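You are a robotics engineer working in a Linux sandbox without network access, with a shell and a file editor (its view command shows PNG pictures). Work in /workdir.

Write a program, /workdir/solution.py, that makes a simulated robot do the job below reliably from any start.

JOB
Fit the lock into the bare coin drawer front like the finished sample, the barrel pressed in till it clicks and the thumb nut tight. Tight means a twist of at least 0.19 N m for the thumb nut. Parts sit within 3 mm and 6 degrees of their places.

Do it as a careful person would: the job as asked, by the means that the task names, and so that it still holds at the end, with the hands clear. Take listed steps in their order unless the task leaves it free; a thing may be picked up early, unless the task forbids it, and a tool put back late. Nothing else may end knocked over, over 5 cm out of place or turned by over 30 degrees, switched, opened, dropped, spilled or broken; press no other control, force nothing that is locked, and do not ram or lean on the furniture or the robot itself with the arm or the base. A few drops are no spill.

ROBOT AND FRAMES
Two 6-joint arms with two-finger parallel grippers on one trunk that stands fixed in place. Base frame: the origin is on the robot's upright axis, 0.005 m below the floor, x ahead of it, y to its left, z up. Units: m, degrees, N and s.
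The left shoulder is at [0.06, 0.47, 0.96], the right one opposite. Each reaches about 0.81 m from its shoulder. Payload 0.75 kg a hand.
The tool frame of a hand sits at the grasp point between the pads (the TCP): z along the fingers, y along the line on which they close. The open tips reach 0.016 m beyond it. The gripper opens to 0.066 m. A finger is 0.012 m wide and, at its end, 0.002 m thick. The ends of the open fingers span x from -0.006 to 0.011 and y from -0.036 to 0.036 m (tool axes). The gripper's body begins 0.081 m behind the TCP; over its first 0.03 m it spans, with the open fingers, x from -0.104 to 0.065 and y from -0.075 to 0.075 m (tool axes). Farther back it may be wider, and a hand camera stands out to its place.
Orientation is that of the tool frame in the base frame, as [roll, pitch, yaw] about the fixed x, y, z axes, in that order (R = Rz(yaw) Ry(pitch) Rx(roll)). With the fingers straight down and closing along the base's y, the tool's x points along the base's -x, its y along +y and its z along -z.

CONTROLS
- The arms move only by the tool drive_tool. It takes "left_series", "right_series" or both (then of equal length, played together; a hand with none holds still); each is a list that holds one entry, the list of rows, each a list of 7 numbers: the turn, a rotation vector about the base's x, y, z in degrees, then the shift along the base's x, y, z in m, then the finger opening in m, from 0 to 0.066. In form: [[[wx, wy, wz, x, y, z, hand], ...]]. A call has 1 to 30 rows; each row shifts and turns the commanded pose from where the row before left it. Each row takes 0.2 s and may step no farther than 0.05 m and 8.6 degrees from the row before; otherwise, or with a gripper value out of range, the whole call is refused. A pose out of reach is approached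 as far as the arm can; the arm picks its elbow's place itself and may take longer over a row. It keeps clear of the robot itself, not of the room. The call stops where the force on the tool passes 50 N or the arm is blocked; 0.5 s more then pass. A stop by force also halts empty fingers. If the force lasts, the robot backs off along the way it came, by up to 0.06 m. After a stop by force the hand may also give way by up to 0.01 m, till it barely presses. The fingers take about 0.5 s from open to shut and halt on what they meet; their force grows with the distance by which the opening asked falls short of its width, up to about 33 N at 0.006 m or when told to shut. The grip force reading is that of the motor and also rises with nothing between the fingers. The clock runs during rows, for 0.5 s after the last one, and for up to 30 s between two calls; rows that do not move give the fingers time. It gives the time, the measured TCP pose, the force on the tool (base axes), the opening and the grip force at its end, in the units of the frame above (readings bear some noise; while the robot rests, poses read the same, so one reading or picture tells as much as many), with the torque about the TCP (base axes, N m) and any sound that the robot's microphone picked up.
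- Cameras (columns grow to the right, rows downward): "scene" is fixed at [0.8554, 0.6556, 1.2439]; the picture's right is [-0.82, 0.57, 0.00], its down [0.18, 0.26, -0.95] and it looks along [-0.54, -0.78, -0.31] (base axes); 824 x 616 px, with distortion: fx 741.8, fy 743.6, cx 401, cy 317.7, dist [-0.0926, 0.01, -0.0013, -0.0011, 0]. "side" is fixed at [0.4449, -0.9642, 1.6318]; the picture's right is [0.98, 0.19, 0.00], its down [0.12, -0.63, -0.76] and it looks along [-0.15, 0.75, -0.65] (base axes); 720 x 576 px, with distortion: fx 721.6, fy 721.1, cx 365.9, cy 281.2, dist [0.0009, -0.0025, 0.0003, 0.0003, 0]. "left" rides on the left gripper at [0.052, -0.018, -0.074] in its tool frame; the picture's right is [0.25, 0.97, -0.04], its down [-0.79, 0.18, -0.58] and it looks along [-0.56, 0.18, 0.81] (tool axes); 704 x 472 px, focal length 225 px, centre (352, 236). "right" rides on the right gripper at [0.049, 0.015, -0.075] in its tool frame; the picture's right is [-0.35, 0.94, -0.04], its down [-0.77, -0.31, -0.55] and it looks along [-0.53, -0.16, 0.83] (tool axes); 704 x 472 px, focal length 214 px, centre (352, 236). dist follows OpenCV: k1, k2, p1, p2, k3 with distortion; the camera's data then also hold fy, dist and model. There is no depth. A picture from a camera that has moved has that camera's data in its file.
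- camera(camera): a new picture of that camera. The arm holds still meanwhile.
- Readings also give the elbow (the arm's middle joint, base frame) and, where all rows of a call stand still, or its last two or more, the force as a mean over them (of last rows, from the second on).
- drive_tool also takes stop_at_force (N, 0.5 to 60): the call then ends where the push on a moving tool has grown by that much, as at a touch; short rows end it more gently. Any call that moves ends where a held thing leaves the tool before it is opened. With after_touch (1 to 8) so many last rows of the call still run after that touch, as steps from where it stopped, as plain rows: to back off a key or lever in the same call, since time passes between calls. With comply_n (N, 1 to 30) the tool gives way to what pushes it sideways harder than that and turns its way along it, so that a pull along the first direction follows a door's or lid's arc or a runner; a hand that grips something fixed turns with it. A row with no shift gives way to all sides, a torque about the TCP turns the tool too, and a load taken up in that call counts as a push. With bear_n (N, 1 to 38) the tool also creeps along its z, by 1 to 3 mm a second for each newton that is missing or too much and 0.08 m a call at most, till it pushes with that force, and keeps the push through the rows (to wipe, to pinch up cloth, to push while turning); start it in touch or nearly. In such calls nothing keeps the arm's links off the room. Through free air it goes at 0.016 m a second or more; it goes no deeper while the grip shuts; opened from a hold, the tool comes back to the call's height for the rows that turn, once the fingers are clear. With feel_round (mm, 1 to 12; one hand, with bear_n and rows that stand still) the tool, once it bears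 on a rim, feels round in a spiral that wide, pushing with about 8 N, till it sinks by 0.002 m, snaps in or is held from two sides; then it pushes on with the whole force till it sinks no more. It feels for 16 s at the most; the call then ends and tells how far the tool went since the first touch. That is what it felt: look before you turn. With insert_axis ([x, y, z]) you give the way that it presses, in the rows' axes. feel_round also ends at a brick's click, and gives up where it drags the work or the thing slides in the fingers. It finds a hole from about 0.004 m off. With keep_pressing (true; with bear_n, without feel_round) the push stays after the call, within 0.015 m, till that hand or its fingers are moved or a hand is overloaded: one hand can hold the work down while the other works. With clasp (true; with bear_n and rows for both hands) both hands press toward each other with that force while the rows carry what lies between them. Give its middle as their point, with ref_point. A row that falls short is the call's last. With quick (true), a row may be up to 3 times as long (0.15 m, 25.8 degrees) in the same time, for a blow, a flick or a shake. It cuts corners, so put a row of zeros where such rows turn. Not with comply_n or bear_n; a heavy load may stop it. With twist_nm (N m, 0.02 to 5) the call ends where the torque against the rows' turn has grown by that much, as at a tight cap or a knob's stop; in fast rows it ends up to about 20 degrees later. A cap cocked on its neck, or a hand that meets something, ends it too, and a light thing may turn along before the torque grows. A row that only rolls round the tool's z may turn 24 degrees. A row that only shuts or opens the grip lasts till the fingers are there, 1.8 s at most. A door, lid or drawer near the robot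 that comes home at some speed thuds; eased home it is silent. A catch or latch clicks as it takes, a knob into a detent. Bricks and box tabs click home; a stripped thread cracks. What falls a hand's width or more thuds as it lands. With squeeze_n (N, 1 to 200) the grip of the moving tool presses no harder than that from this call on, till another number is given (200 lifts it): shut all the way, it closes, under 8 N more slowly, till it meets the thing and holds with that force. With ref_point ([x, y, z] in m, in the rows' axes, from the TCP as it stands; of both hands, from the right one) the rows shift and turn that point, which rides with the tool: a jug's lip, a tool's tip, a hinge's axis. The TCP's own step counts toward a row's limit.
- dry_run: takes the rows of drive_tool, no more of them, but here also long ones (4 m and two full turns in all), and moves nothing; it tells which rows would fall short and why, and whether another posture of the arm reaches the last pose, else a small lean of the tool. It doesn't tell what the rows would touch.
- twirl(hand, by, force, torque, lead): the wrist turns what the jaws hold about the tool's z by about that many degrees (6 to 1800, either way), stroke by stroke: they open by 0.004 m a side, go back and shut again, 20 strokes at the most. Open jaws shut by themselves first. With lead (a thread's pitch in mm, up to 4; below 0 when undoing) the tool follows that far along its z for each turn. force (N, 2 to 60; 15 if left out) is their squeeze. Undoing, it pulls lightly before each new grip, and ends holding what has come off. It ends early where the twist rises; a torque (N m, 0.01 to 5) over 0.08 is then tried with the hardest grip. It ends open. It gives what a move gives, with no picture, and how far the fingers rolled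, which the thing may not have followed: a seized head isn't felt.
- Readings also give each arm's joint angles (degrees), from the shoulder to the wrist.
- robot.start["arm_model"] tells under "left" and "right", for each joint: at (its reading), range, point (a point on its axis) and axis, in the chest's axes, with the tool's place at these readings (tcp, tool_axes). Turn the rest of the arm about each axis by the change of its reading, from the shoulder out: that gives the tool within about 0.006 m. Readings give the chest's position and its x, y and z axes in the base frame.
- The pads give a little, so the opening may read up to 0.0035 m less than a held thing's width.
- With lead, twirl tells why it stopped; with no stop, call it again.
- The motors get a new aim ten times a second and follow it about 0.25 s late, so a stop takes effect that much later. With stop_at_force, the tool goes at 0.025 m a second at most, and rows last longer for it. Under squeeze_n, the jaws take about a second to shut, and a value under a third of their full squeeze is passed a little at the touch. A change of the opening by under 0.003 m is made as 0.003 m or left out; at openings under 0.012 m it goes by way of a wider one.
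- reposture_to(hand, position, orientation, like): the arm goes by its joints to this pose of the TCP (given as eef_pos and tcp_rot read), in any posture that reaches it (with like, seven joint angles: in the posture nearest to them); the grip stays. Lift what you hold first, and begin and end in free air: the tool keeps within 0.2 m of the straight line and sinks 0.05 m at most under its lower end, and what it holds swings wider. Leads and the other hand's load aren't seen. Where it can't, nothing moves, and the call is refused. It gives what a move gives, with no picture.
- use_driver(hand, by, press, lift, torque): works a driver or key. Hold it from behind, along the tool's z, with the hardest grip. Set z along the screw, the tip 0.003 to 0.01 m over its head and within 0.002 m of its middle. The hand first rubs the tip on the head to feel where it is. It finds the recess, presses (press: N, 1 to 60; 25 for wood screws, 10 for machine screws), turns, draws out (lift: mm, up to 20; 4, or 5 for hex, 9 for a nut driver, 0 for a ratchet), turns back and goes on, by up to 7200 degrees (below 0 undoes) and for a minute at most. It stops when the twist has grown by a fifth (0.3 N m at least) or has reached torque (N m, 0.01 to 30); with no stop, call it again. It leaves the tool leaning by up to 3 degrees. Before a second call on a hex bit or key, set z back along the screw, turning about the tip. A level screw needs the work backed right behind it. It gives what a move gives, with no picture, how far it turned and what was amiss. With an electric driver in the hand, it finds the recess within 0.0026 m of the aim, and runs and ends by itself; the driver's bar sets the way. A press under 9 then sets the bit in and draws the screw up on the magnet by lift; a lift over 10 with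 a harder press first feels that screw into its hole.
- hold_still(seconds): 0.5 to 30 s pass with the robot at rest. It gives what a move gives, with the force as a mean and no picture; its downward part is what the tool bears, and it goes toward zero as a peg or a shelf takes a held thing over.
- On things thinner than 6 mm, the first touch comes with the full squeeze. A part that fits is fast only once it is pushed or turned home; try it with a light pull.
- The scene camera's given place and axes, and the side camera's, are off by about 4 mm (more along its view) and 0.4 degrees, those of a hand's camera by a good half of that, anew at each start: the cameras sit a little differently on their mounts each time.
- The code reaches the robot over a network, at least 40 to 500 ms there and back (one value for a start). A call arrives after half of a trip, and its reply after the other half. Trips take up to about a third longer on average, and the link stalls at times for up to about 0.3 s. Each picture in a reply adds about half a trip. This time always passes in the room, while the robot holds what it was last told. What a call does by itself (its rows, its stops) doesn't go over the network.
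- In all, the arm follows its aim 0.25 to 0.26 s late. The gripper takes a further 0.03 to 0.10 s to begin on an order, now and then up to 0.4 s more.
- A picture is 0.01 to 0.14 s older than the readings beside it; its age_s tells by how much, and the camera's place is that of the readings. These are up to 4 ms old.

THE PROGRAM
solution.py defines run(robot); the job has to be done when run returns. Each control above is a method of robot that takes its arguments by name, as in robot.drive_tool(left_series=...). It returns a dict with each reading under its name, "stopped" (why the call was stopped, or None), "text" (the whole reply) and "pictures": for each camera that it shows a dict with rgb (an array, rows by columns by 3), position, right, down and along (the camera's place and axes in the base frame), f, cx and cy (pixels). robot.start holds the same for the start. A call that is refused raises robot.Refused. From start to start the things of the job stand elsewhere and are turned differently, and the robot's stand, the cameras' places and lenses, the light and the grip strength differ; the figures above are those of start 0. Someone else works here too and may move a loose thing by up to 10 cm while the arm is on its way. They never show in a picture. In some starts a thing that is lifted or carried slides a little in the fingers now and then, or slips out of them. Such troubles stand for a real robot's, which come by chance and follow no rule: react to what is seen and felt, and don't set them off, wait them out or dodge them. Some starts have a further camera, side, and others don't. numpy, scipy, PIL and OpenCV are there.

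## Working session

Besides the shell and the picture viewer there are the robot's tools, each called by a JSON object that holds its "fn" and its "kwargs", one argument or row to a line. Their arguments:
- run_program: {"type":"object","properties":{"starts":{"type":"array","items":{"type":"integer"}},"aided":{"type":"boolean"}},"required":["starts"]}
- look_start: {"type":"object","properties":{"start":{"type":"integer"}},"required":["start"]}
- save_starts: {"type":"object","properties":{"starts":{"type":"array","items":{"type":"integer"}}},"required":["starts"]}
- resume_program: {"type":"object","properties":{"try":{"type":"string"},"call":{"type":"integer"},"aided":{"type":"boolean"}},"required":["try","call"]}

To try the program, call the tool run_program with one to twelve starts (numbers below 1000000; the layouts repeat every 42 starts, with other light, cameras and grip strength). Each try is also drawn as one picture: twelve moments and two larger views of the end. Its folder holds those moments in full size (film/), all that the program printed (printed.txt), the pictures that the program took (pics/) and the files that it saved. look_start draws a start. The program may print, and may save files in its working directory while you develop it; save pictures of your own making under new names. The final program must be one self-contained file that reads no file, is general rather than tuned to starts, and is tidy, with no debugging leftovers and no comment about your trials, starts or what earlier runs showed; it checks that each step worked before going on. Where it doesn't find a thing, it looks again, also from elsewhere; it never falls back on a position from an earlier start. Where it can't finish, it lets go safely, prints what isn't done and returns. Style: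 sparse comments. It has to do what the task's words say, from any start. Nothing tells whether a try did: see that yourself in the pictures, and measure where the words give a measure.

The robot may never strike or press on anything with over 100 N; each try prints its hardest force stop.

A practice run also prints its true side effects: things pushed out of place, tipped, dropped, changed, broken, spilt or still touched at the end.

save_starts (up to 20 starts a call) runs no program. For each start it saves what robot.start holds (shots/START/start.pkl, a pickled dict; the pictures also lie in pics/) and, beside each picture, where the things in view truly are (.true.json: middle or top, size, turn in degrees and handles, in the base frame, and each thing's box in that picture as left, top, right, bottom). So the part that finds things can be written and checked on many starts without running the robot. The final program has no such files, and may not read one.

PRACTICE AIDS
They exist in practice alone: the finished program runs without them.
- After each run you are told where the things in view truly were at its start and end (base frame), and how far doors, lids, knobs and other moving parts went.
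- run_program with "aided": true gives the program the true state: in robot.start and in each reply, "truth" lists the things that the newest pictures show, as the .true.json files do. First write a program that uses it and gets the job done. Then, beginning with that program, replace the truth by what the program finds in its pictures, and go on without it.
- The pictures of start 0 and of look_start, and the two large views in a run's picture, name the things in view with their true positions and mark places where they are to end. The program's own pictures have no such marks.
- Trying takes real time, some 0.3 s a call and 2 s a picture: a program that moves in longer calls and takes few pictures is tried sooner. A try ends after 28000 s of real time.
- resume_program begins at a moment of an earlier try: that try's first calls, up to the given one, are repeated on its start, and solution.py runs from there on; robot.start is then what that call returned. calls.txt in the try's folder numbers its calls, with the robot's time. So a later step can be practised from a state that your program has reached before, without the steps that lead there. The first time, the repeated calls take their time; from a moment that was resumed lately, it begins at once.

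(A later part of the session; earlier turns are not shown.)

```bash
cd /workdir && cat src/d_arm.py
```

```text
# ---------------------------------------------------------------- arms

class Arm(Frame):
    """One arm. As a frame it is the tool pose from the joint readings plus their estimated offsets."""

    JOINTS = [0, 1, 3, 4, 5, 6]
    REACH = 592.0  # shoulder to wrist, a little short of stretched out
    TOUCH = 7.0  # N, more than friction explains
    STIFFNESS = np.array([43, 265, 227, 10, 37, 10]) * 1e3  # N mm per radian
    SLACK = sigmas(0.35, 0.3, 0.7, 0.7)

    def __init__(self, robot, side, scene):
        super().__init__(side)
        self.robot, self.scene = robot, scene
        start, model = robot.start, robot.start["arm_model"][side]
        self.zero = np.radians(model["at"])[self.JOINTS]
        self.points = (np.array(model["point"])[self.JOINTS] + start["chest position"]) * 1000
        axes = np.array(model["axis"])[self.JOINTS]
        self.axes = axes / norm(axes, axis=1)[:, None]
        self.shoulder = self.points[1]
        self.home = self.aim = self.tool_reading(start)
        self.wrist = apply(inv(self.home), self.points[4])
        self.joints, self.offsets = self.zero, np.zeros(6)
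        self.opening, self.sounds, self.parked = 66.0, [], False
        scene.put(self, None, self.home, np.diag([0.7, 0.8, 1.2, 2, 2.5, 2.5]) * DEG)
        self.tool = scene.put(Frame(side + " fingers"), self, np.eye(4), self.SLACK)
        mount = inv(self.home) @ camera_pose(start["pictures"][side])
        self.camera = scene.put(Frame(side), self.tool, mount, sigmas(0.25, 0.25, 2, 3))
        self.update(start)

    def forward(self, joints):
        """The tool pose and the twist of each joint about the base's origin."""
        T, twists = np.eye(4), np.zeros((2, 6, 3))
        for i, (axis, point, angle) in enumerate(zip(self.axes, self.points, joints - self.zero)):
            twists[:, i] = T[:3, :3] @ axis, apply(T, point)
            R = rot(axis * angle)
            T = T @ pose(R, point - R @ point)
        return T @ self.home, np.c_[twists[0], np.cross(twists[1], twists[0])].T

    def inverse(self, goal, joints=None):
        if joints is None:
            out, home = ((apply(T, self.wrist) - self.shoulder)[:2] for T in (goal, self.home))
            swing = np.arctan2(cross2(home, out), home @ out) * self.axes[0, 2]
            joints = np.array([self.zero[0] + swing, 0.5, 1.1, 0, 1.5, self.roll(goal)])
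        weight = np.array([200, 200, 200, 1, 1, 1])
        for _ in range(50):
            T, twists = self.forward(joints)
            rest = inv(T) @ goal
            error = np.r_[rotvec(rest[:3, :3]), rest[:3, 3]] * weight
            if norm(error) < 0.02:
                break
            J = adjoint(inv(T)) @ twists * weight[:, None]
            step = np.linalg.solve(J.T @ J + 4 * np.eye(6), J.T @ error)
            joints = joints + step * min(1, 0.3 / abs(step).max())
        return joints

    def wrist_vector(self, poses):
        return poses[..., :3, :3] @ self.wrist + poses[..., :3, 3] - self.shoulder

    def roll(self, poses):
        """The last joint's angle, roughly: zero with the camera toward the shoulder."""
        back = -self.wrist_vector(poses) * (1, 1, 0)
        x, y = ((back * poses[..., :3, i]).sum(-1) for i in (0, 1))
        return np.arctan2(-y, x) * np.sign(self.axes[5] @ self.home[:3, 2])

    def within_reach(self, T):
        out = self.wrist_vector(T)
        excess = norm(out[:2]) - np.sqrt(max((self.REACH + 6) ** 2 - out[2] ** 2, 1))
        return flat(*(-max(excess, 0) * out[:2] / norm(out[:2]))) @ T

    def twists(self):
        return self.joint_twists

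    def correct(self, change):
        self.offsets = self.offsets + change
        self.local, self.joint_twists = self.forward(self.joints + self.offsets)

    def tool_reading(self, reply):
        R = Rotation.from_euler("xyz", reply[self.name + "_tcp_rot"], degrees=True).as_matrix()
        return pose(R, np.array(reply[self.name + "_eef_pos"]) * 1000)

    def update(self, reply):
        self.reading = self.tool_reading(reply)
        self.width = reply[self.name + "_width"] * 1000
        # Joint friction shows mostly as a force along the arm, so take the part across it.
        out = self.wrist_vector(self.reading)[:2]
        self.load = np.r_[-0.2 * out / norm(out), 1] @ reply[self.name + "_contact_force"]
        self.torque = -self.reading[:3, 2] @ reply[self.name + "_moment"]
        self.sounds += [line for line in reply["text"].splitlines() if line.startswith("heard")]
        joints = self.inverse(self.reading, np.radians(reply[self.name + "_joint angles"])[self.JOINTS])
        self.scene.fade(self.tool, 0.95 * np.exp(-3 * norm(joints - self.joints)), self.SLACK)
        self.scene.loosen(self, np.eye(6) * 0.1 * DEG * np.sqrt(norm(joints - self.joints)))
        self.joints = joints
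        self.correct(0)
        self.tool.shape = finger_shape(self.width)

    def drive(self, aims, opening=None, **options):
        """Play a list of commanded poses, one row each or more where the step is long."""
        if opening is not None:
            self.opening = float(np.clip(opening, 0, 66))
        rows = []
        for aim in aims:
            turn = rotvec(aim[:3, :3] @ self.aim[:3, :3].T) / DEG
            shift = (aim[:3, 3] - self.aim[:3, 3]) / 1000
            n = int(max(norm(turn) / 8.4, norm(shift) / 0.048)) + 1
            rows += [np.r_[turn / n, shift / n, self.opening / 1000].tolist()] * n
            self.aim = aim
        for i in range(0, len(rows), 30):
            reply = self.robot.drive_tool(**{self.name + "_series": [rows[i:i + 30]]}, **options)
            self.update(reply)
            if reply["stopped"] or "at its end" in reply["text"]:
                self.aim = self.reading
                return reply["stopped"] or "a joint is at its end"
            if "out of reach" in reply["text"] and norm(self.aim - self.reading) > 25:
                self.aim = self.reading
        return None

    def grip(self, opening):
        self.drive([self.aim] * 2, opening)

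    def as_read(self, goal):
        """What the arm reads when its tool is truly at goal."""
        joints = self.inverse(self.within_reach(goal @ inv(self.tool.local)))
        return self.forward(joints - self.offsets)[0]

    def recall(self, low, high, share=0.0):
        """The command cannot be read back: in free air, pull its record toward the measured pose."""
        lag = self.aim[:3, 3] - self.reading[:3, 3]
        lean = rotvec(self.reading[:3, :3] @ self.aim[:3, :3].T)
        lag = np.r_[lag[:2] * (1 - share), np.clip(lag[2], low, high)]
        self.aim = pose(rot(share * lean) @ self.aim[:3, :3], self.reading[:3, 3] + lag)

    def move(self, goal, opening=None, step=35):
        """A straight move through free air that ends up to about a centimetre too high."""
        self.parked = False
        target = self.as_read(goal)
        for _ in range(3):
            begin = self.aim[:3, 3]
            way = target[:3, 3] - self.reading[:3, 3]
            end = self.within_reach(flat(z=6 if way[2] < -norm(way[:2]) else 13) @ target)
            first, last = self.inverse(self.aim, self.joints), self.inverse(end)
            last[5] = np.clip(last[5], -170 * DEG, 170 * DEG)
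            turn = max(abs(last - first).max(), norm(rotvec(end[:3, :3] @ self.aim[:3, :3].T)))
            n = int(max(norm(way) / step, turn / (7 * DEG))) + 1
            path = [pose(self.forward(first + (last - first) * s)[0][:3, :3],
                         begin + (end[:3, 3] - begin) * s)
                    for s in np.cumsum([0.5] + [1] * (n - 1) + [0.35, 0.15]) / n]
            if self.drive([self.within_reach(T) for T in path], opening):
                return False
            if abs(self.load) > self.TOUCH + 2:
                break
            self.recall(-6, 15, 0.5)
            if self.reading[2, 3] > target[2, 3] - 6:
                break
        return True

    def rise(self, height, opening=None):
        return self.move(flat(z=height) @ self.tool.world(), opening, step=14)

    def nudge(self, shift, turn=np.zeros(3), about=None):
        """A small shift, and turn about a point. The command never strays far sideways."""
        lever = np.zeros(3) if about is None else self.tool.world()[:3, 3] - about
        step = shift + rot(turn) @ lever - lever
        lag = (self.aim - self.reading)[:2, 3]
        step[:2] -= lag * max(1 - 4 / (norm(lag) + 1e-9), 0)
        lean = rotvec(self.aim[:3, :3] @ self.reading[:3, :3].T)
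        turn = turn - lean * max(1 - 1.5 * DEG / (norm(lean) + 1e-9), 0)
        n = int(norm(step) / 5) + 1
        return self.drive([pose(rot(turn * s) @ self.aim[:3, :3], self.aim[:3, 3] + step * s)
                           for s in np.arange(1, n + 1) / n])

    def give(self, joints, point):
        """How far the joints yield for each newton that presses down at the point."""
        return self.forward(joints)[1].T @ np.r_[np.cross(UP, point), -UP] / self.STIFFNESS

    def press(self, more):
        """Add to the downward push without adding a sideways one."""
        joints = self.inverse(self.aim, self.joints)
        step = more * self.give(self.joints, apply(self.reading, TIP))
        n = int(abs(more) / 3) + 1
        return self.drive([self.forward(joints + step * (i + 1) / n)[0] for i in range(n)])

    def bear(self, force):
        for _ in range(5):
            if abs(force - self.load) < 3 or self.press(np.clip(force - self.load, -9, 9)):
                break

    def relax(self):
        first, last = self.inverse(self.aim, self.joints), self.inverse(flat(z=1) @ self.reading, self.joints)
        n = int(abs(self.load) / 8) + 1
        self.drive([self.forward(first + (last - first) * min((i + 1) / n, 1))[0] for i in range(n + 1)])

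    def guide(self, frame, point, goal, height, tolerance, steps=12, overshoot=99):
        """Steer a point of the tool or its load over the goal and down to a height above it.

        Ends early at a touch. Gives the point's offset from the goal.
        """
        for step in range(steps + 1):
            here = apply(frame.world(), point)
            offset = here - apply(goal, point)
            turn = rotvec(goal[:3, :3] @ frame.world()[:3, :3].T)
            miss, drop = norm(offset[:2]), offset[2] - height
            aligned = miss < tolerance and norm(turn) < 2 * DEG * tolerance
            if step == steps or (step and self.load > self.TOUCH) or (aligned and -overshoot < drop < 1):
                return offset
            if drop > 11:
                drop -= 8
            elif drop <= -overshoot:
                drop = -4
            else:
                drop = np.clip(drop, 1.5, 3) if drop >= 1 and miss < 2 * tolerance + 0.5 else 0
            if self.nudge(np.r_[-offset[:2] * (0.7 if miss < 4 else 0.9), -drop], 0.8 * turn, here):
                return apply(frame.world(), point) - apply(goal, point)
            if apply(frame.world(), point)[2] < here[2] - 2 and 0 < self.load < 4.5:
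                self.recall(-4, 4)

    def tip(self):
        return apply(self.tool.world(), TIP)

    def effort(self, poses):
        """How awkward it is to work at these tool poses; 1000 or more is impossible."""
        reach = norm(self.wrist_vector(poses) + 20 * UP, axis=-1)
        tilt = np.arccos(np.clip(-poses[..., 2, 2], -1, 1))
        roll = abs(self.roll(poses))
        return ((tilt / (18 * DEG)) ** 2 + 3 * ramp(reach, 565, self.REACH) ** 2
                + 0.1 * roll + 3 * ramp(roll, 145 * DEG, 162 * DEG) ** 2
                + 1000 * ((reach > self.REACH) | (roll > 162 * DEG) | (tilt > 44 * DEG)))


class Wrench:
    """Turns a gripped nut clockwise about the vertical, pressing on it and steering it over a point."""

    def __init__(self, arm, nut, over):
        self.arm, self.over, self.start = arm, over, arm.tool.world()
        self.middle = apply(inv(self.start), nut) * (1, 0, 1)
        self.angle, self.push, self.shift, self.stopped = 0.0, 8.0, np.zeros(3), None
        arm.bear(self.push)
        self.lag = arm.inverse(arm.aim, arm.joints) - self.joints(0)

    def joints(self, angle):
        axis = apply(self.start, self.middle)
        T = self.arm.as_read(flat(*axis + self.shift, -angle) @ flat(*-axis) @ self.start)
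        joints = self.arm.inverse(T)
        return joints + self.push * self.arm.give(joints, apply(T, self.middle))

    def miss(self):
        return (self.over - apply(self.arm.tool.world(), self.middle)) * (1, 1, 0)

    def turn(self, step, force):
        arm = self.arm
        self.push += np.clip(0.5 * (force - arm.load), -6, 6)
        self.shift = np.clip(self.shift + 0.6 * self.miss(), -7, 7)
        angles = self.angle + np.linspace(0, step, int(abs(step) / (8.1 * DEG)) + 2)[1:]
        self.angle = angles[-1]
        self.stopped = self.stopped or arm.drive([arm.forward(self.joints(a) + self.lag)[0] for a in angles])

    def centre(self):
        for _ in range(6):
            if norm(self.miss()) > 0.7:
                self.turn(0, 10)
```

```bash
cd /workdir && sed -n 1,420p src/e_job.py
```

```text
# ---------------------------------------------------------------- the job

PAD = np.array([1.5, 0.0, 10.0])
TILTS = np.array([-36, -30, -24, -18, -12, -6, 0, 7, 14, 20]) * DEG  # below 0 lowers the camera
HANDOVER = 4.0  # planning cost of putting a part down and taking it again
RIGHTING = 37 * DEG  # the hand leans by this much one way, then the other, to stand a part up
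EASY_REACH = 555.0  # from a shoulder to a hand that points straight down
TIGHT = 0.42  # N m as read, which includes the wrist's friction
SLID = sigmas(0, 6, 6, 0)
PROPPED = sigmas(7, 4, 4, 5)
ROCKED = sigmas(3, 3, 1.5, 2)
GRIPPED = np.diag([0.5 * DEG, 0.6 * DEG, 0.5 * DEG, 1, 0.4, 0.7])
SLIPPED = np.diag([0.5 * DEG, 6 * DEG, 0.5 * DEG, 2, 0.3, 3])


class GiveUp(Exception):
    pass


def hand_pose(point, yaw, tilt=0.0):
    R = rot(UP * yaw) @ np.diag([-1.0, 1, -1]) @ rot((0, tilt, 0))
    return pose(R, point - R @ PAD)


def tip_depth(tilt):
    """How far the fingertips' lowest corner lies under the middle of the pads."""
    return (TIP[2] - PAD[2]) * np.cos(tilt) + max(-6 * np.sin(tilt), 3 * np.sin(tilt))


def about_pads(held, sigma):
    return adjoint(inv(held) @ flat(*PAD)) @ sigma


def hand_points(opening):
    """Points on the fingers, the gripper's body and its camera, in the tool frame."""
    finger = [(x, side * (opening / 2 + y), TIP[2] - up) for up in (0, 8, 18, 30, 42)
              for x in (-5 - 0.3 * up, 2, 9 + 0.2 * up) for y in (0.1 * up, 3 + 0.44 * up)
              for side in (1, -1)]
    body = [(x, y, -81) for x in (-104, 65) for y in range(-75, 76, 15)]
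    camera = [(x, y, z) for x, z in ((72, -60), (88, -85)) for y in range(-40, 41, 16)]
    return np.array(finger + body + camera)


class Job:
    def __init__(self, robot):
        self.robot = robot
        self.scene = scene = Scene()
        self.arms = [Arm(robot, side, scene) for side in ("left", "right")]
        pictures = robot.start["pictures"]
        self.cameras = [scene.put(Frame(name), None, camera_pose(pictures[name]), sigmas(0.4, 0.4, 4, 7))
                        for name in ("side", "scene") if name in pictures]
        self.table = scene.put(Frame("table"), None, flat(z=860), sigmas(0, 0, 0, 10))
        self.front = Part("front", "grey", Posture(front_shape(), (126, 94, PLATE_TOP), 2))
        self.sample = Part("sample", "red", Posture(sample_shape(), (26, 26, 57), 16))
        self.cam = Part("cam", "dark", Posture(cam_shape(), (74, 21.9, CAM_TOP), 2))
        self.barrel, self.bars, self.nut = make_barrel(), [make_bar(), make_bar()], make_nut()
        self.parts = [self.barrel, *self.bars, self.cam, self.nut]
        self.fitted, self.pulls, self.turns = [], 0, 0.0
        self.disturbed = self.tight = False
        self.tray_outline = None
        self.rails = np.zeros(2)  # where the cam's rests stand in the tray
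        self.bare = np.zeros((0, 2))  # points of the table that the sample and the front have stood on

    # ------------------------------------------------------------ looking

    def view(self, camera):
        return View(self.robot.camera(camera=camera.name)["pictures"][camera.name], camera)

    def look(self, arm, *parts):
        """Take a hand picture and tell for each part whether it is about where it was expected."""
        self.latest = view = self.view(arm.camera)
        if np.trace(self.scene.cov[arm.camera.slot, arm.camera.slot]) > 0.4:
            self.scene.observe(view, arm.tool)
        seen = []
        for part in parts:
            if part.parent is arm.tool:
                seen.append(self.scene.observe(view, part, about_pads(part.local, SLIPPED), not part.seen_in_hand))
                part.seen_in_hand |= seen[-1]
            else:
                seen.append(self.scene.observe(view, part, SLID if part.parent is self.table else ROCKED))
        return seen

    def in_tray(self, points):
        """How far the points lie inside the tray's outline."""
        if self.tray_outline is None:
            return np.full(np.shape(points)[:-1], -999.0)
        planes = walls(self.tray_outline)
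        return -(np.asarray(points)[..., :2] @ planes[:, :2].T + planes[:, 3]).max(-1)

    def find_tray(self, views):
        """The tray is the green rectangle with something red and something brass in it."""
        x, y = np.meshgrid(np.arange(150, 800, 2.0), np.arange(-750, 750, 2.0))
        best = 0
        for view in views:
            back = inv(view.camera.world()) @ self.table.world()

            def top_view(colour, z):
                points = apply(back, np.dstack([x, y, np.full_like(x, z)]))
                return view.colour(colour, points) * view.shows(points.reshape(-1, 3)).reshape(x.shape)
            contents = top_view("red", 14), top_view("brass", 14)
            foot, rim = top_view("green", 2), top_view("green", TRAY_RIM)
            masks = (a & b for level in (0.15, 0.3, 0.6) for a in patches(foot > level) for b in patches(rim > level))
            for mask in masks:
                if mask.sum() < 5000:
                    continue
                box = cv2.minAreaRect(np.c_[x[mask > 0], y[mask > 0]].astype(np.float32))
                width, length = sorted(box[1])
                score = (sum(min((c * mask).sum() / 50, 1) for c in contents)
                         + 3 * (4 * mask.sum() / width / length - 1) - abs(length / width - 1.42)
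                         - abs(length - 245) / 80 - norm(box[0] - self.ahead()[:2]) / 700)
                if score > best:
                    best = score
                    self.tray_outline = apply(flat(*box[0], yaw=box[2] * DEG),
                                              np.c_[rect(*box[1]), np.zeros(4)])[:, :2]
        return best > 0

    def in_front(self, points):
        inside = abs(apply(inv(self.scene.sized(self.front)), points)) < self.front.size / 2
        return inside[..., :2].all(-1)

    def candidates(self, view, part, centre, radius):
        """The likeliest poses of a part that lies on the table, in the tray or on the front."""
        back = inv(view.camera.world()) @ self.table.world()
        others = self.scene.occluders(view, part)
        step = 4 if part is self.front else 3
        turn = min(0.3, 3.2 * step / part.size[0])
        yaws = np.linspace(0, 2 * np.pi / part.symmetry, max(int(2 * np.pi / part.symmetry / turn), 1), False)
        found = []
        for tile in grid(centre, radius + 12 * step, 25 * step):
            spots = grid(tile, 12 * step, step)
            spots = spots[norm(spots[:, :2] - centre[:2], axis=1) < radius]
            inside = self.in_tray(spots)
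            if part is self.front:
                spots = spots[inside < -25]
            elif part is self.sample:
                eye = inv(back)[:3, 3]
                behind = eye + (spots - eye) * (eye[2] - NUT_TOP) / (eye[2] - part.size[2])
                spots = spots[(inside < -50) & (self.in_tray(behind) < 0)]
            else:
                floor = RAIL_TOP if part is self.cam else TRAY_FLOOR
                spots[:, 2] = np.maximum((inside > 0) * floor, self.in_front(spots) * PLATE_TOP)
                spots = spots[view.shows(apply(back, spots + part.size[2] * UP), others)]
            spots = spots[view.shows(apply(back, spots))]
            if len(spots):
                core = part.skin * (*(part.size[:2].min() / part.size[:2]), 1)
                spots = spots[view.colour(part.colour, apply(back, spots[:, None] + core)).mean(1) > 0.3]
            for yaw in yaws if len(spots) else ():
                T = back @ flat(*spots.mean(0), yaw) @ np.diag([self.scene.scale] * 3 + [1])
                scores = view.scan(part, T, (spots - spots.mean(0)) @ back[:3, :3].T)
                found.append((scores.max(), flat(*spots[scores.argmax()], yaw)))
        kept = []
        for _, T in sorted(found, key=lambda item: -item[0]):
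            near = [K for K in kept if norm(K[:2, 3] - T[:2, 3]) < 8]
            if len(kept) < 6 and all(part.symmetry == 1 and K[:3, 0] @ T[:3, 0] < 0.5 for K in near):
                kept.append(T)
        return kept

    def find(self, views, part, centre, radius, needed=0.38):
        """Search the pictures for a part; if it is found, the filter takes it up anew."""
        scene = self.scene
        sigma = sigmas(0.05, 4, 4, {self.front: 0.01, self.cam: 4}.get(part, 0.5))
        was, cov, ahead = (part.parent, part.local, part.posture), scene.cov.copy(), part.world()[:3, 0]
        leans = [False, True] if part.strayed else [False]

        def suppose(posture, view, T, leaning):
            part.assume(posture)
            scene.put(part, self.table, max(T @ part.turns, key=lambda K: K[:3, 0] @ ahead),
                      PROPPED if leaning else sigma)
            scene.tie(view, part)
        best, choice = needed, None
        for posture, view in product(part.postures if part.strayed else part.postures[:1], views):
            part.assume(posture)
            for T, leaning in product(self.candidates(view, part, centre, radius), leans):
                suppose(posture, view, T, leaning)
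                score = scene.match(view, part).score * (0.8 if leaning else 1) - 0.02 * part.tipped
                if score > needed:
                    score += sum(max(scene.match(v, part).score - 0.25, 0) for v in views if v is not view)
                if score > best:
                    best, choice = score, (posture, view, T, leaning)
        if choice:
            suppose(*choice)
            views = sorted(views, key=lambda view: view is not choice[1])
            if any([scene.observe(view, part) for view in views]):
                return True
        part.parent, part.local, posture = was
        part.assume(posture)
        scene.cov = np.pad(cov, (0, len(scene.cov) - len(cov)))
        return False

    def overlook(self, point, height=130):
        """Hold a hand's camera over a point."""
        arm = min(self.arms, key=lambda a: norm(point[:2] - a.shoulder[:2]))
        out = point[:2] - arm.shoulder[:2]
        above = np.r_[point[:2], self.table.local[2, 3] + height]
        poses = np.array([hand_pose(above, np.arctan2(out[1], out[0]), tilt) for tilt in TILTS[TILTS <= 0]])
        self.travel(arm, poses[np.minimum(arm.effort(flat(z=-60) @ poses), 1000).argmin()])
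        return arm

    def search(self, part, arm=None):
        """Look for a part that is not where it was: close by, from the fixed cameras, then all round."""
        part.strayed = part is not self.front
        if part.parent:
            centre = part.world()[:3, 3]
        elif part is self.front or self.tray_outline is None:
            centre = self.ahead()
        else:
            centre = np.r_[self.tray_outline.mean(0), 0]
        if arm and self.find([self.latest], part, centre, 130):
            return
        if arm:
            self.travel(arm, flat(z=self.table.local[2, 3] + 160 - arm.tip()[2]) @ arm.tool.world())
            if self.find([self.view(arm.camera)], part, centre, 150):
                return
        if self.find([self.view(camera) for camera in self.cameras], part, centre, 150, 0.42):
            return
        for shift in ((0, 0), (70, 0), (-70, 0), (0, 130), (0, -130), (90, 130), (90, -130)):
            point = centre + (*shift, 0)
            if self.find([self.view(self.overlook(point).camera)], part, point, 150, 0.35):
                return
        raise GiveUp(f"the {part.name} was not found")

    def ahead(self):
        return np.mean([arm.shoulder for arm in self.arms], axis=0) + (400, 0, 0)

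    def survey(self):
        pictures = self.robot.start["pictures"]
        for arm in self.arms:
            self.scene.observe(View(pictures[arm.name], arm.camera), arm.tool)
        views = [View(pictures[camera.name], camera) for camera in self.cameras]
        self.find_tray(views)
        if self.find(views, self.sample, self.ahead(), 480, SEEN):
            self.bare = circle(140, *self.sample.local[:2, 3])
        if not self.find(views, self.front, self.ahead(), 300, SEEN):
            self.search(self.front)
        self.visit(self.front)
        self.look(self.overlook(self.front.world()[:3, 3], 65), self.front)
        if not self.find_tray(views):
            for y in (-200, -400, 0, 200):
                if self.find_tray([self.view(self.overlook(self.ahead() + (0, y, 0), 220).camera)]):
                    break
            else:
                raise GiveUp("the parts tray was not found")
        middle = np.r_[self.tray_outline.mean(0), 0]
        for shift in ((20, 0), (0, 70), (0, -70), (70, 0)):
            missing = [part for part in (self.nut, self.barrel, self.cam, *self.bars) if not part.parent]
            if missing:
                self.look(self.overlook(middle + (*shift, 0)))
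                for part in missing:
                    self.find([self.latest], part, middle, 130)
        self.rails = self.cam.world()[:2, 3]

    def visit(self, part):
        """Look at a part from close above, wherever it has got to."""
        for _ in range(4):
            arm = self.overlook(part.world()[:3, 3])
            if self.look(arm, part)[0]:
                return arm
            self.search(part, arm)
        raise GiveUp(f"the {part.name} could not be made out")

    def locate(self, arm, part):
        """Look at a loose part and tell whether it lies as expected; if not, find it."""
        posture, expected = part.posture, part.world()
        if part.strayed:
            self.look(arm, *[self.front] * bool(self.in_front(expected[:3, 3])))
        elif self.look(arm, *self.with_base(part))[-1]:
            if part in self.bars and part.parent is self.table:
                self.check_direction(part)
            return part is self.nut or abs(part.world() - expected)[:2, :2].max() < 0.3
        self.search(part, arm)
        change = abs(part.world() - expected)
        return (part.posture is posture and change[:3, :3].max() < 0.3 and change.max() < 15
                and norm(arm.tip() - expected[:3, 3]) < 120)

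    def with_base(self, part):
        return [self.front, part] if part.parent is self.front else [part]

    def check_direction(self, bar):
        """A bar looks much the same either way round, so compare both."""
        score = self.scene.match(self.latest, bar, sigmas(0, 1, 2, 0)).score
        self.scene.turn_round(bar)
        if self.scene.match(self.latest, bar, sigmas(0, 1, 2, 0)).score < score + 0.01:
            self.scene.turn_round(bar)

    # ------------------------------------------------------------ planning

    def seats(self, part):
        """The poses that the part may end in."""
        if part.tipped:
            return self.stands(part)
        if part in self.bars:
            taken = [bar.local[1, 3] for bar in self.bars if bar in self.fitted and bar is not part]
            places = [turn @ flat(0.2 - PIN_X, GUIDE_Y, PLATE_TOP) for turn in self.front.turns]
            places = [T for T in places if all(T[1, 3] * y < 0 for y in taken)]
        elif part is self.barrel:
            places = [flat(z=HOLE_FLOOR)]
        else:
            x, y = np.clip(apply(self.barrel.local, SHOULDER * UP)[:2] / 2, -0.5, 0.5)
            places = [flat(x, y, HOLE_FLOOR + SHOULDER, np.pi / 2) if part is self.cam
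                      else flat(x, y, self.nut_height())]
        return np.array([self.front.world() @ pose(T[:3, :3], T[:3, 3] * self.scene.scale) @ turn
                         for T in places for turn in part.turns])

    def nut_height(self):
        return THREAD_END if self.tight else max(THREAD_START - PITCH * self.turns, THREAD_END)

    def stands(self, part):
        """Poses on free spots from which a tipped part drops back toward upright."""
        T = pose(rot((0, -2 * RIGHTING, 0))) @ pose(part.posture.handle[:3, :3].T) @ flat(z=-part.size[2] / 2)
        spots = self.spots(part, 18, 1)
        spots = spots[self.scene.rng.permutation(len(spots))[:300 // part.symmetry]]
        T = flat(z=13, yaw=heading(part.posture.handle)) @ T @ part.turns
        return (spots[:, None] @ T).reshape(-1, 4, 4)

    def grasps(self, part):
        """Tool poses in the part's frame, and a cost for each."""
        height = 1 if part.tipped else {self.barrel: 9, self.cam: -0.5}.get(part, 1)
        sides = max(part.symmetry, 2)
        options = [(hand_pose((slide, 0, height + tip_depth(tilt)), i * 2 * np.pi / sides, tilt), abs(slide) / 10)
                   for i in range(sides) for tilt in (TILTS[2::2] if part.tipped else TILTS)
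                   for slide in ((0, -10, 7) if part in self.bars else (0,))]
        if part.tipped:
            handle = pose(part.posture.handle[:3, :3], part.posture.handle[:3, 3] * self.scene.scale)
            options += [(turn @ handle @ hand_pose(tip_depth(tilt) * UP, yaw, tilt), 0)
                        for turn in part.turns for yaw, tilt in ((np.pi, -RIGHTING), (0, RIGHTING))]
        return map(np.array, zip(*options))

    def on_table(self, points):
        """How far the points lie inside the area that the things on it show to be table."""
        bounds = ConvexHull(np.r_[self.bare, self.tray_outline]).equations
        return -(points[..., :2] @ bounds[:, :2].T + bounds[:, 2]).max(-1)

    def crowding(self, points, but, room=6):
        """A cost for sets of points that come near other things, the tray's rim or unknown ground."""
        gaps = [p.shape.gaps(apply(inv(self.scene.sized(p)), points))
                for p in (self.sample, self.front, *self.parts) if p.parent and p is not but]
        above = points[..., 2] - self.table.local[2, 3]
        gaps.append([np.maximum(abs(self.in_tray(points) - 3) - 6, above - TRAY_RIM).min(-1),
                     np.maximum(self.on_table(points) + 110, above - 45).min(-1)])
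        return 20 * (ramp(np.concatenate(gaps), room, -4) ** 2).sum(0)

    def awkwardness(self, arm, poses, part, spare):
        points = hand_points(part.size[1] * self.scene.scale + spare)
        cost = arm.effort(poses)
        cost[cost < 1000] += self.crowding(spread_over(poses[cost < 1000], points), part)
        return cost

    def spots(self, part, room=9, symmetry=None):
        """Free poses in the tray and on the table between it and the front."""
        points = grid(np.r_[self.bare[-4:], self.tray_outline].mean(0), 330, 12)
        points = points[self.on_table(points) > 15]
        points[:, 2] = self.table.local[2, 3] + TRAY_FLOOR * (self.in_tray(points) > 0)
        points = points[norm(points[:, :2] - self.rails, axis=1) > 45 + part.size[0] / 2]
        yaws = np.arange(0, 2 * np.pi / (symmetry or part.symmetry) - 0.01, np.pi / 8)
        poses = (np.array([flat(*p) for p in points])[:, None] @ [flat(yaw=a) for a in yaws]).reshape(-1, 4, 4)
        cost = self.crowding(spread_over(poses, part.footprint()[::2]), part, room + 12 * part.tipped)
        return poses[cost <= np.sort(cost)[20]]

    def plan(self, part, holder=None):
        """Choose the arm, the grasp and where to put the part: its seat, or a spot for a new grasp."""
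        grasps, costs = self.grasps(part)
        seats = self.seats(part)
        costs = costs + max(part.failures - 1, 0) * self.scene.rng.random(len(costs))
        seated = {arm: costs + 2 * self.awkwardness(arm, seats[:, None] @ grasps, part, 2).min(0)
                  for arm in self.arms}
        floor = min(cost.min() for cost in seated.values())
        if holder:
            firsts = {holder: (inv(part.local)[None], np.zeros(1))}
            cost = 2 * self.awkwardness(holder, seats @ inv(part.local), part, 2)
            best = cost.min() - floor - 3, holder, None, None
        else:
            firsts = {arm: (grasps, self.awkwardness(arm, part.world() @ grasps, part, 12) + costs)
                      for arm in self.arms}
            total = np.array([firsts[arm][1] + seated[arm] - floor for arm in self.arms])
            a, g = np.unravel_index(total.argmin(), total.shape)
            best = total[a, g], self.arms[a], grasps[g], None
        spots = self.spots(part) if best[0] > HANDOVER else []
        for arm, (held, picking) in firsts.items():
            some = np.argsort(picking)[:24]
            held, picking = held[some], picking[some] + HANDOVER
            if not len(spots) or picking[0] > best[0]:
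                continue
            for other in self.arms:
                some = np.flatnonzero(seated[other] < floor + 30)
                if not len(some):
                    continue
                taken, seating = grasps[some], seated[other][some] - floor
                bound = ((arm.effort(spots[:, None] @ held) + picking).min(1)
                         + (other.effort(spots[:, None] @ taken) + seating).min(1))
                order = np.argsort(bound)
                for i in np.r_[order[:30], order[30:400:8]]:
                    if bound[i] > best[0] - 0.2:
                        break
                    giving = self.awkwardness(arm, spots[i] @ held, part, 8) + picking
                    cost = giving.min() + (self.awkwardness(other, spots[i] @ taken, part, 12) + seating).min()
                    if cost < best[0]:
                        best = cost, arm, held[giving.argmin()], spots[i]
        if best[0] >= 900 or floor >= 1000:
            raise GiveUp(f"no arm can bring the {part.name} to its place")
        return best[1:]

    # ------------------------------------------------------------ handling

    def clear(self, arm):
        low = self.table.local[2, 3] + 68 - arm.tip()[2]
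        return arm.rise(low + 6) if low > 0 else True

    def park(self, arm):
        if not arm.parked:
            self.clear(arm)
            x, y, _ = arm.shoulder
            arm.move(hand_pose((x + 230, y * 0.8, self.table.local[2, 3] + 200), -np.sign(y) * 0.5), step=45)
            arm.parked = True

    def travel(self, arm, goal, opening=None):
        for other in self.arms:
            if other is not arm:
                self.park(other)
```

```bash
cd /workdir && sed -n 420,790p src/e_job.py
```

```text
                self.park(other)
        return self.clear(arm) and arm.move(goal, opening)

    def draw_near(self):
        """Pull the bare front by its hole to where a hand can stand upright over it."""
        self.pulls += 1
        arm = self.visit(self.front)
        start = self.front.world()[:3, 3]
        goal = self.nearer_place()
        if goal is None:
            return
        out = start - arm.shoulder
        hooks = np.array([hand_pose(start + HOLE_FLOOR * UP, np.arctan2(out[1], out[0]), tilt) @ flat(*PAD - TIP)
                          for tilt in (-40 * DEG, *TILTS[TILTS <= 0])])
        hook = inv(self.front.world()) @ hooks[np.minimum(arm.effort(hooks), 1000).argmin()]
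        arm.move(flat(z=40) @ self.front.world() @ hook, 60)
        if not self.look(arm, self.front)[0]:
            return
        arm.grip(0)
        arm.guide(arm.tool, TIP, self.front.world() @ hook, -3, 2.5, 16)
        for _ in range(40):
            rest = (goal - arm.tip())[:2]
            if norm(rest) < 5 or norm((arm.aim - arm.reading)[:2, 3]) > 35:
                break
            step = flat(*rest * min(0.7, 8 / norm(rest)), np.clip(0.6 * (arm.load - 7), -3, 3))
            if arm.drive([step @ arm.aim]):
                break
        arm.relax()
        arm.rise(40)
        arm.grip(60)
        self.front.local = flat(*(arm.tip() - self.front.world()[:3, 3])[:2]) @ self.front.local
        self.scene.loosen(self.front, SLID)
        self.visit(self.front)

    def stretch(self, points):
        return np.min([norm(points[..., :2] - arm.shoulder[:2], axis=-1) for arm in self.arms], axis=0) - EASY_REACH

    def nearer_place(self):
        """If the front is beyond easy reach, a better place to which it can slide freely."""
        start = self.front.world()[:3, 3]
        if self.stretch(start) < 0:
            return None
        goals = grid(start, 210, 7) + start[2] * UP
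        goals = goals[self.on_table(goals) > 15]
        stretch = self.stretch(goals)
        cost = norm(goals - start, axis=1) + 3 * np.maximum(stretch + 20, 0) + 60 * (stretch > -8)
        foot = apply(self.scene.sized(self.front), self.front.footprint())
        for goal in goals[np.argsort(cost)]:
            crowding = self.crowding(foot + np.linspace(0, 1, 6)[:, None, None] * (goal - start), self.front, 8)
            if crowding.max() <= crowding[0] + 0.1:
                return goal if self.stretch(goal) < self.stretch(start) - 10 else None
        return None

    def breadth(self, part, grasp):
        by_pin = part in self.bars and abs(grasp[0, 1]) > 0.7
        return (PIN_WIDTH if by_pin else part.size[1]) * self.scene.scale

    def grips(self, arm, part, grasp):
        return -4.5 < arm.width - self.breadth(part, grasp) < 1

    def reach_for(self, arm, part, grasp, overshoot=3):
        """From close above, put the open fingers round a part and shut them."""
        arm.guide(arm.tool, PAD, part.world() @ grasp, part.size[2] + 6, 1.5)
        if not all(self.look(arm, *self.with_base(part))):
            return False
        if self.breadth(part, grasp) < 8:
            aside = flat(*4 * part.posture.handle[:3, 0])
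            arm.guide(arm.tool, PAD, part.world() @ aside @ grasp, 4, 1.5)
        offset = arm.guide(arm.tool, PAD, part.world() @ grasp, 0, 1.0, 20, overshoot)
        if not -overshoot - 0.5 < offset[2] < min(4, 0.55 * part.size[2]) or norm(offset[:2]) > 3:
            return False
        arm.grip(0)
        return self.grips(arm, part, grasp)

    def pick(self, arm, part, grasp):
        opening = part.size[1] * self.scene.scale + 12
        self.travel(arm, flat(z=70) @ part.world() @ grasp, 60)
        if not self.locate(arm, part):
            return False
        arm.move(flat(z=40) @ part.world() @ grasp, opening)
        if not self.reach_for(arm, part, grasp):
            arm.grip(opening)
            arm.rise(40)
            part.strayed |= part.failures > 1
            return False
        leaning = part.strayed and part.local[2, 2] < np.cos(DEG)
        # The pads centre the part and square it to their faces.
        T = inv(arm.tool.world()) @ part.world()
        R = rot(np.cross(T[:3, :3] @ grasp[:3, 1], (0, 1, 0)))
        middle = apply(T, apply(grasp, PAD))
        T = flat(*middle * (1, 0, 1)) @ pose(R) @ flat(*-middle) @ T
        self.scene.put(part, arm.tool, T, about_pads(T, GRIPPED * (2 if part is self.nut or part.strayed else 1)))
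        part.seen_in_hand, part.strayed = False, part.tipped or leaning
        self.disturbed |= leaning
        self.clear(arm)
        return self.still_held(arm, part) and not leaning

    def still_held(self, arm, part):
        """Tell whether the grip is as it was. If not, put the part down or find where it fell."""
        if self.grips(arm, part, inv(part.local)):
            return True
        part.strayed = self.disturbed = True
        arm.grip(0)
        if arm.width > 1.5:
            spot = self.free_spot(arm, part)
            self.travel(arm, flat(z=80) @ spot @ inv(part.local))
            arm.guide(part, np.zeros(3), spot, 32, 3)
            for _ in range(16):
                if arm.load > arm.TOUCH or arm.width < 1.5 or arm.nudge(-4 * UP):
                    break
            self.let_go(arm, part, self.table, 0)
        self.scene.put(part, self.table, flat(*arm.tip()[:2]), SLID)
        self.clear(arm)
        arm.grip(66)
        self.locate(arm, part)
        return False

    def free_spot(self, arm, part):
        spots = self.spots(part)
        poses = spots @ inv(part.local)
        cost = norm(poses[:, :2, 3] - arm.tip()[:2], axis=1) / 50
        some = np.argsort(cost + arm.effort(poses))[:200]
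        return spots[some[(cost[some] + self.awkwardness(arm, poses[some], part, 12)).argmin()]]

    def let_go(self, arm, part, parent, height):
        """Release a part that is expected to settle level at a height over its new parent."""
        arm.relax()
        arm.grip(max(arm.width + 6, 13))
        T = inv(parent.world()) @ part.world()
        self.scene.put(part, parent, flat(*T[:2, 3], height, heading(T)), sigmas(0.3, 1.5, 1, 0.3))
        arm.rise(30)

    def set_down(self, arm, part, spot):
        self.travel(arm, flat(z=60) @ spot @ inv(part.local))
        if not self.still_held(arm, part):
            return
        self.look(arm, part)
        arm.guide(part, np.zeros(3), spot, -8, 2.0, 16)
        self.let_go(arm, part, self.table, TRAY_FLOOR * (self.in_tray(spot[:3, 3]) > 0))
        arm.rise(35, 60)
        self.locate(arm, part)

    def insert(self, arm, part):
        """Bring a held part into its seat, let go and tell whether it sits right."""
        scene, origin = self.scene, np.zeros(3)
        seats = self.seats(part)
        choice = self.awkwardness(arm, seats @ inv(part.local), part, 2).argmin()
        if part.tipped:
            self.set_down(arm, part, seats[choice])
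            return False

        def seat():
            return self.seats(part)[choice]

        def offset():
            scene.loosen(self.front, sigmas(0, 0.3, 0.5, 0))
            self.look(arm, self.front, part)
            return (part.world() - seat())[:3, 3]
        height = self.table.local[2, 3] + 68 - seat()[2, 3]
        self.travel(arm, flat(z=height) @ seat() @ inv(part.local))
        if not self.still_held(arm, part):
            return False
        if not self.look(arm, self.front, part)[0]:
            self.search(self.front, arm)
            return False
        entry, deep = {self.barrel: (8, 6.5), self.cam: (10, 3.5), self.nut: (9, 3)}.get(part, (5, 3))
        for attempt in range(7):
            shift = flat(*scene.rng.normal(size=2) * 0.08 * attempt)
            for _ in range(2):
                arm.guide(part, origin, shift @ seat(), entry + 6, 0.6, 8)
                if norm(offset()[:2] - shift[:2, 3]) < 1.2:
                    break
            arm.guide(part, origin, shift @ seat(), entry + 5, 0.45, 5)
            arm.guide(part, origin, shift @ seat(), -3, 0.5, 14)
            if not self.still_held(arm, part):
                return False
            rest = offset()
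            if part is self.barrel:
                if (rest[2] < deep or norm(rest[:2]) < 1.2 + 0.1 * attempt) and self.press_home(arm):
                    break
            elif rest[2] < deep:
                break
            arm.relax()
            arm.rise(entry + 12 - (part.world() - seat())[2, 3])
        else:
            part.strayed = self.disturbed = True
            return False
        self.let_go(arm, part, self.front, (inv(self.front.world()) @ seat())[2, 3])
        arm.rise(15, 60)
        return self.sits_right(arm, part) or part is self.barrel

    def press_home(self, arm):
        arm.sounds.clear()
        start = arm.tip()
        for _ in range(20):
            stopped = arm.press(3)
            if any("snap" in sound or "click" in sound for sound in arm.sounds):
                return True
            if stopped or arm.load > 40 or norm((arm.tip() - start)[:2]) > 8:
                break
        return False

    def misfit(self, part):
        return min(inv(self.seats(part)) @ part.world(), key=lambda T: norm(T - np.eye(4)))

    def sits_right(self, arm, part, tolerance=2.2):
        self.scene.loosen(self.front, sigmas(0, 1.5, 3, 0))
        if not all(self.look(arm, self.front, part)):
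            self.visit(self.front)
            if not all(self.look(self.overlook(self.front.world()[:3, 3], 70), self.front, part)):
                return False
        error = self.misfit(part)
        return norm(error[:2, 3]) < tolerance and error[2, 3] < 2.5 and error[2, 2] > np.cos(6 * DEG)

    def check_fitted(self):
        """After a mishap, see whether the topmost fitted parts are still in place."""
        self.disturbed = False
        top = self.fitted[-1:] if self.cam in self.fitted else self.fitted[1:]
        self.visit(self.front)
        for part in top if self.turns < 2 else ():
            arm = self.overlook(self.front.world()[:3, 3], 70)
            if not self.sits_right(arm, part, 1.6 if part in self.bars else 5):
                self.fitted.remove(part)
                self.turns = 0.0

    def carried(self):
        return next(((arm, part) for arm, part in product(self.arms, self.parts) if part.parent is arm.tool),
                    (None, None))

    def advance(self, part):
        """Take the next step toward fitting a part."""
        if not self.pulls and not self.fitted:
            self.bare = np.r_[self.bare, apply(self.scene.sized(self.front), self.front.footprint())[:, :2]]
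        far = not self.fitted and self.pulls < 4 and self.nearer_place() is not None
        arm, held = self.carried()
        if held and (far or self.disturbed):
            return self.set_down(arm, held, self.free_spot(arm, held))
        if self.disturbed:
            return self.check_fitted()
        if far:
            return self.draw_near()
        if not part.parent:
            return self.search(part)
        if part.failures > 12:
            raise GiveUp(f"the {part.name} would not go into its place")
        arm, grasp, spot = self.plan(part, arm)
        if not held and not self.pick(arm, part, grasp):
            part.failures += 1
        elif spot is not None:
            self.set_down(arm, part, spot)
        elif self.insert(arm, part):
            self.fitted.append(part)
        else:
            part.failures += 1

    # ------------------------------------------------------------ tightening

    def nut_grasp(self, yaw, tilt):
        centre = apply(self.nut.world(), 10 * UP)
        centre[2] = self.front.world()[2, 3] + self.nut_height() * self.scene.scale + 5 + tip_depth(tilt)
        return hand_pose(centre, yaw, tilt) @ flat(PAD[0])

    def plan_stroke(self):
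        """The arm, tilt, first yaw and sweep of the longest clockwise stroke within reach."""
        options = []
        for arm in self.arms:
            out = (self.nut.world()[:3, 3] - arm.shoulder)[:2]
            middle = np.arctan2(out[1], out[0])
            for tilt in TILTS[TILTS <= 0]:
                halves = np.arange(0, 156, 5) * DEG
                reach = norm(arm.wrist_vector(np.array([self.nut_grasp(middle + a, tilt) for a in halves])), axis=1)
                half = halves[reach < arm.REACH].max(initial=0)
                options.append((half * (1 + 0.9 * tilt) - reach[0] / 1e4, arm, tilt, middle + half, 2 * half))
        return max(options, key=lambda option: option[0])[1:]

    def take_nut(self, arm, yaw, tilt):
        nut, scene = self.nut, self.scene
        opening = nut.size[1] * scene.scale + 12
        if norm(arm.tip() - nut.world()[:3, 3]) > 50:
            self.travel(arm, flat(z=45) @ self.nut_grasp(yaw, tilt), 60)
            if not self.look(arm, self.front)[0]:
                return False
        arm.move(flat(z=22) @ self.nut_grasp(yaw, tilt), opening)
        overshoot = np.clip(self.nut_height() - THREAD_END + 2, 2.5, 5)
        if self.reach_for(arm, nut, inv(nut.world()) @ self.nut_grasp(yaw, tilt), overshoot):
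            return True
        arm.grip(opening)
        arm.rise(30)
        return False

    def stroke(self):
        """Turn the nut as far as the wrist goes, or till it is tight."""
        arm, tilt, yaw, sweep = self.plan_stroke()
        if not self.take_nut(arm, yaw, tilt):
            return self.check_fitted()
        wrench = Wrench(arm, apply(self.nut.world(), 10 * UP), self.front.world()[:3, 3])
        wrench.centre()
        firm, strained = False, 0
        while wrench.angle < sweep and not wrench.stopped and not self.tight:
            near = self.turns + wrench.angle / (2 * np.pi) > 4.5
            firm = arm.torque > (0.1 if firm else 0.14)
            step, force = (4, 24) if firm else (16, 11) if near else (32, 8)
            wrench.turn(min(step * DEG, sweep - wrench.angle + 1e-6), force)
            strained = strained + 1 if arm.torque > 0.7 * TIGHT else 0
            self.tight = strained > 7 or (strained > 1 and arm.torque > TIGHT)
        self.turns += wrench.angle / (2 * np.pi)
        if self.tight:
            # Take the strain off and bring the barrel back to the middle of its play.
            wrench.turn(-4 * DEG, 12)
            wrench.turn(-2.5 * DEG, 10)
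            wrench.centre()
        self.scene.put(self.nut, self.front, flat(z=self.nut_height() * self.scene.scale), sigmas(1.5, 0, 1.5, 0.4))
        self.scene.loosen(self.front, sigmas(0, 3, 2, 0))
        arm.relax()
        arm.grip(arm.width + 13)
        arm.rise(18)

    def upright(self):
        """Look at the tight lock from two sides and tell whether the barrel stands straight."""
        arm, tilt, yaw, sweep = self.plan_stroke()
        self.scene.loosen(self.nut, sigmas(0, 0, 0, 2))
        for share in (0.8, 0.2):
            self.travel(arm, flat(z=28) @ self.nut_grasp(yaw - share * sweep, tilt), 60)
            if not self.look(arm, self.front, self.nut)[0]:
                self.visit(self.front)
                return False
        if self.turns < 4 and self.misfit(self.nut)[2, 3] > 2.5:
            raise GiveUp("the nut is jammed above the cam")
        return norm(apply(self.nut.local, 10 * UP)[:2]) < 1.5

    def work(self):
        self.survey()
        checks = 0
        for _ in range(120):
            loose = [part for part in self.parts if part not in self.fitted]
            if loose:
                self.advance(loose[0])
            elif not self.tight:
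                self.stroke()
            elif self.upright():
                return
            elif checks == 3:
                raise GiveUp("the barrel may lean in its seat")
            else:
                checks, self.tight = checks + 1, False
        raise GiveUp("too many steps were needed")

    def withdraw(self):
        arm, held = self.carried()
        if held:
            spot = self.free_spot(arm, held)
            self.travel(arm, flat(z=60) @ spot @ inv(held.local))
            arm.guide(held, np.zeros(3), spot, -8, 2.0, 16)
            self.let_go(arm, held, self.table, 0)
        for arm in self.arms:
            if not arm.parked:
                arm.grip(max(arm.width + 6, 13))
                self.park(arm)


def run(robot):
    job = Job(robot)
    try:
        job.work()
        print("The lock is fitted and its nut is tight.")
    except (GiveUp, robot.Refused) as reason:
        left = [f"fit the {part.name}" for part in job.parts if part not in job.fitted]
        print(f"Stopped: {reason}. Still to do:", ", ".join(left + ["tighten the nut and check the lock"]))
    job.withdraw()
```

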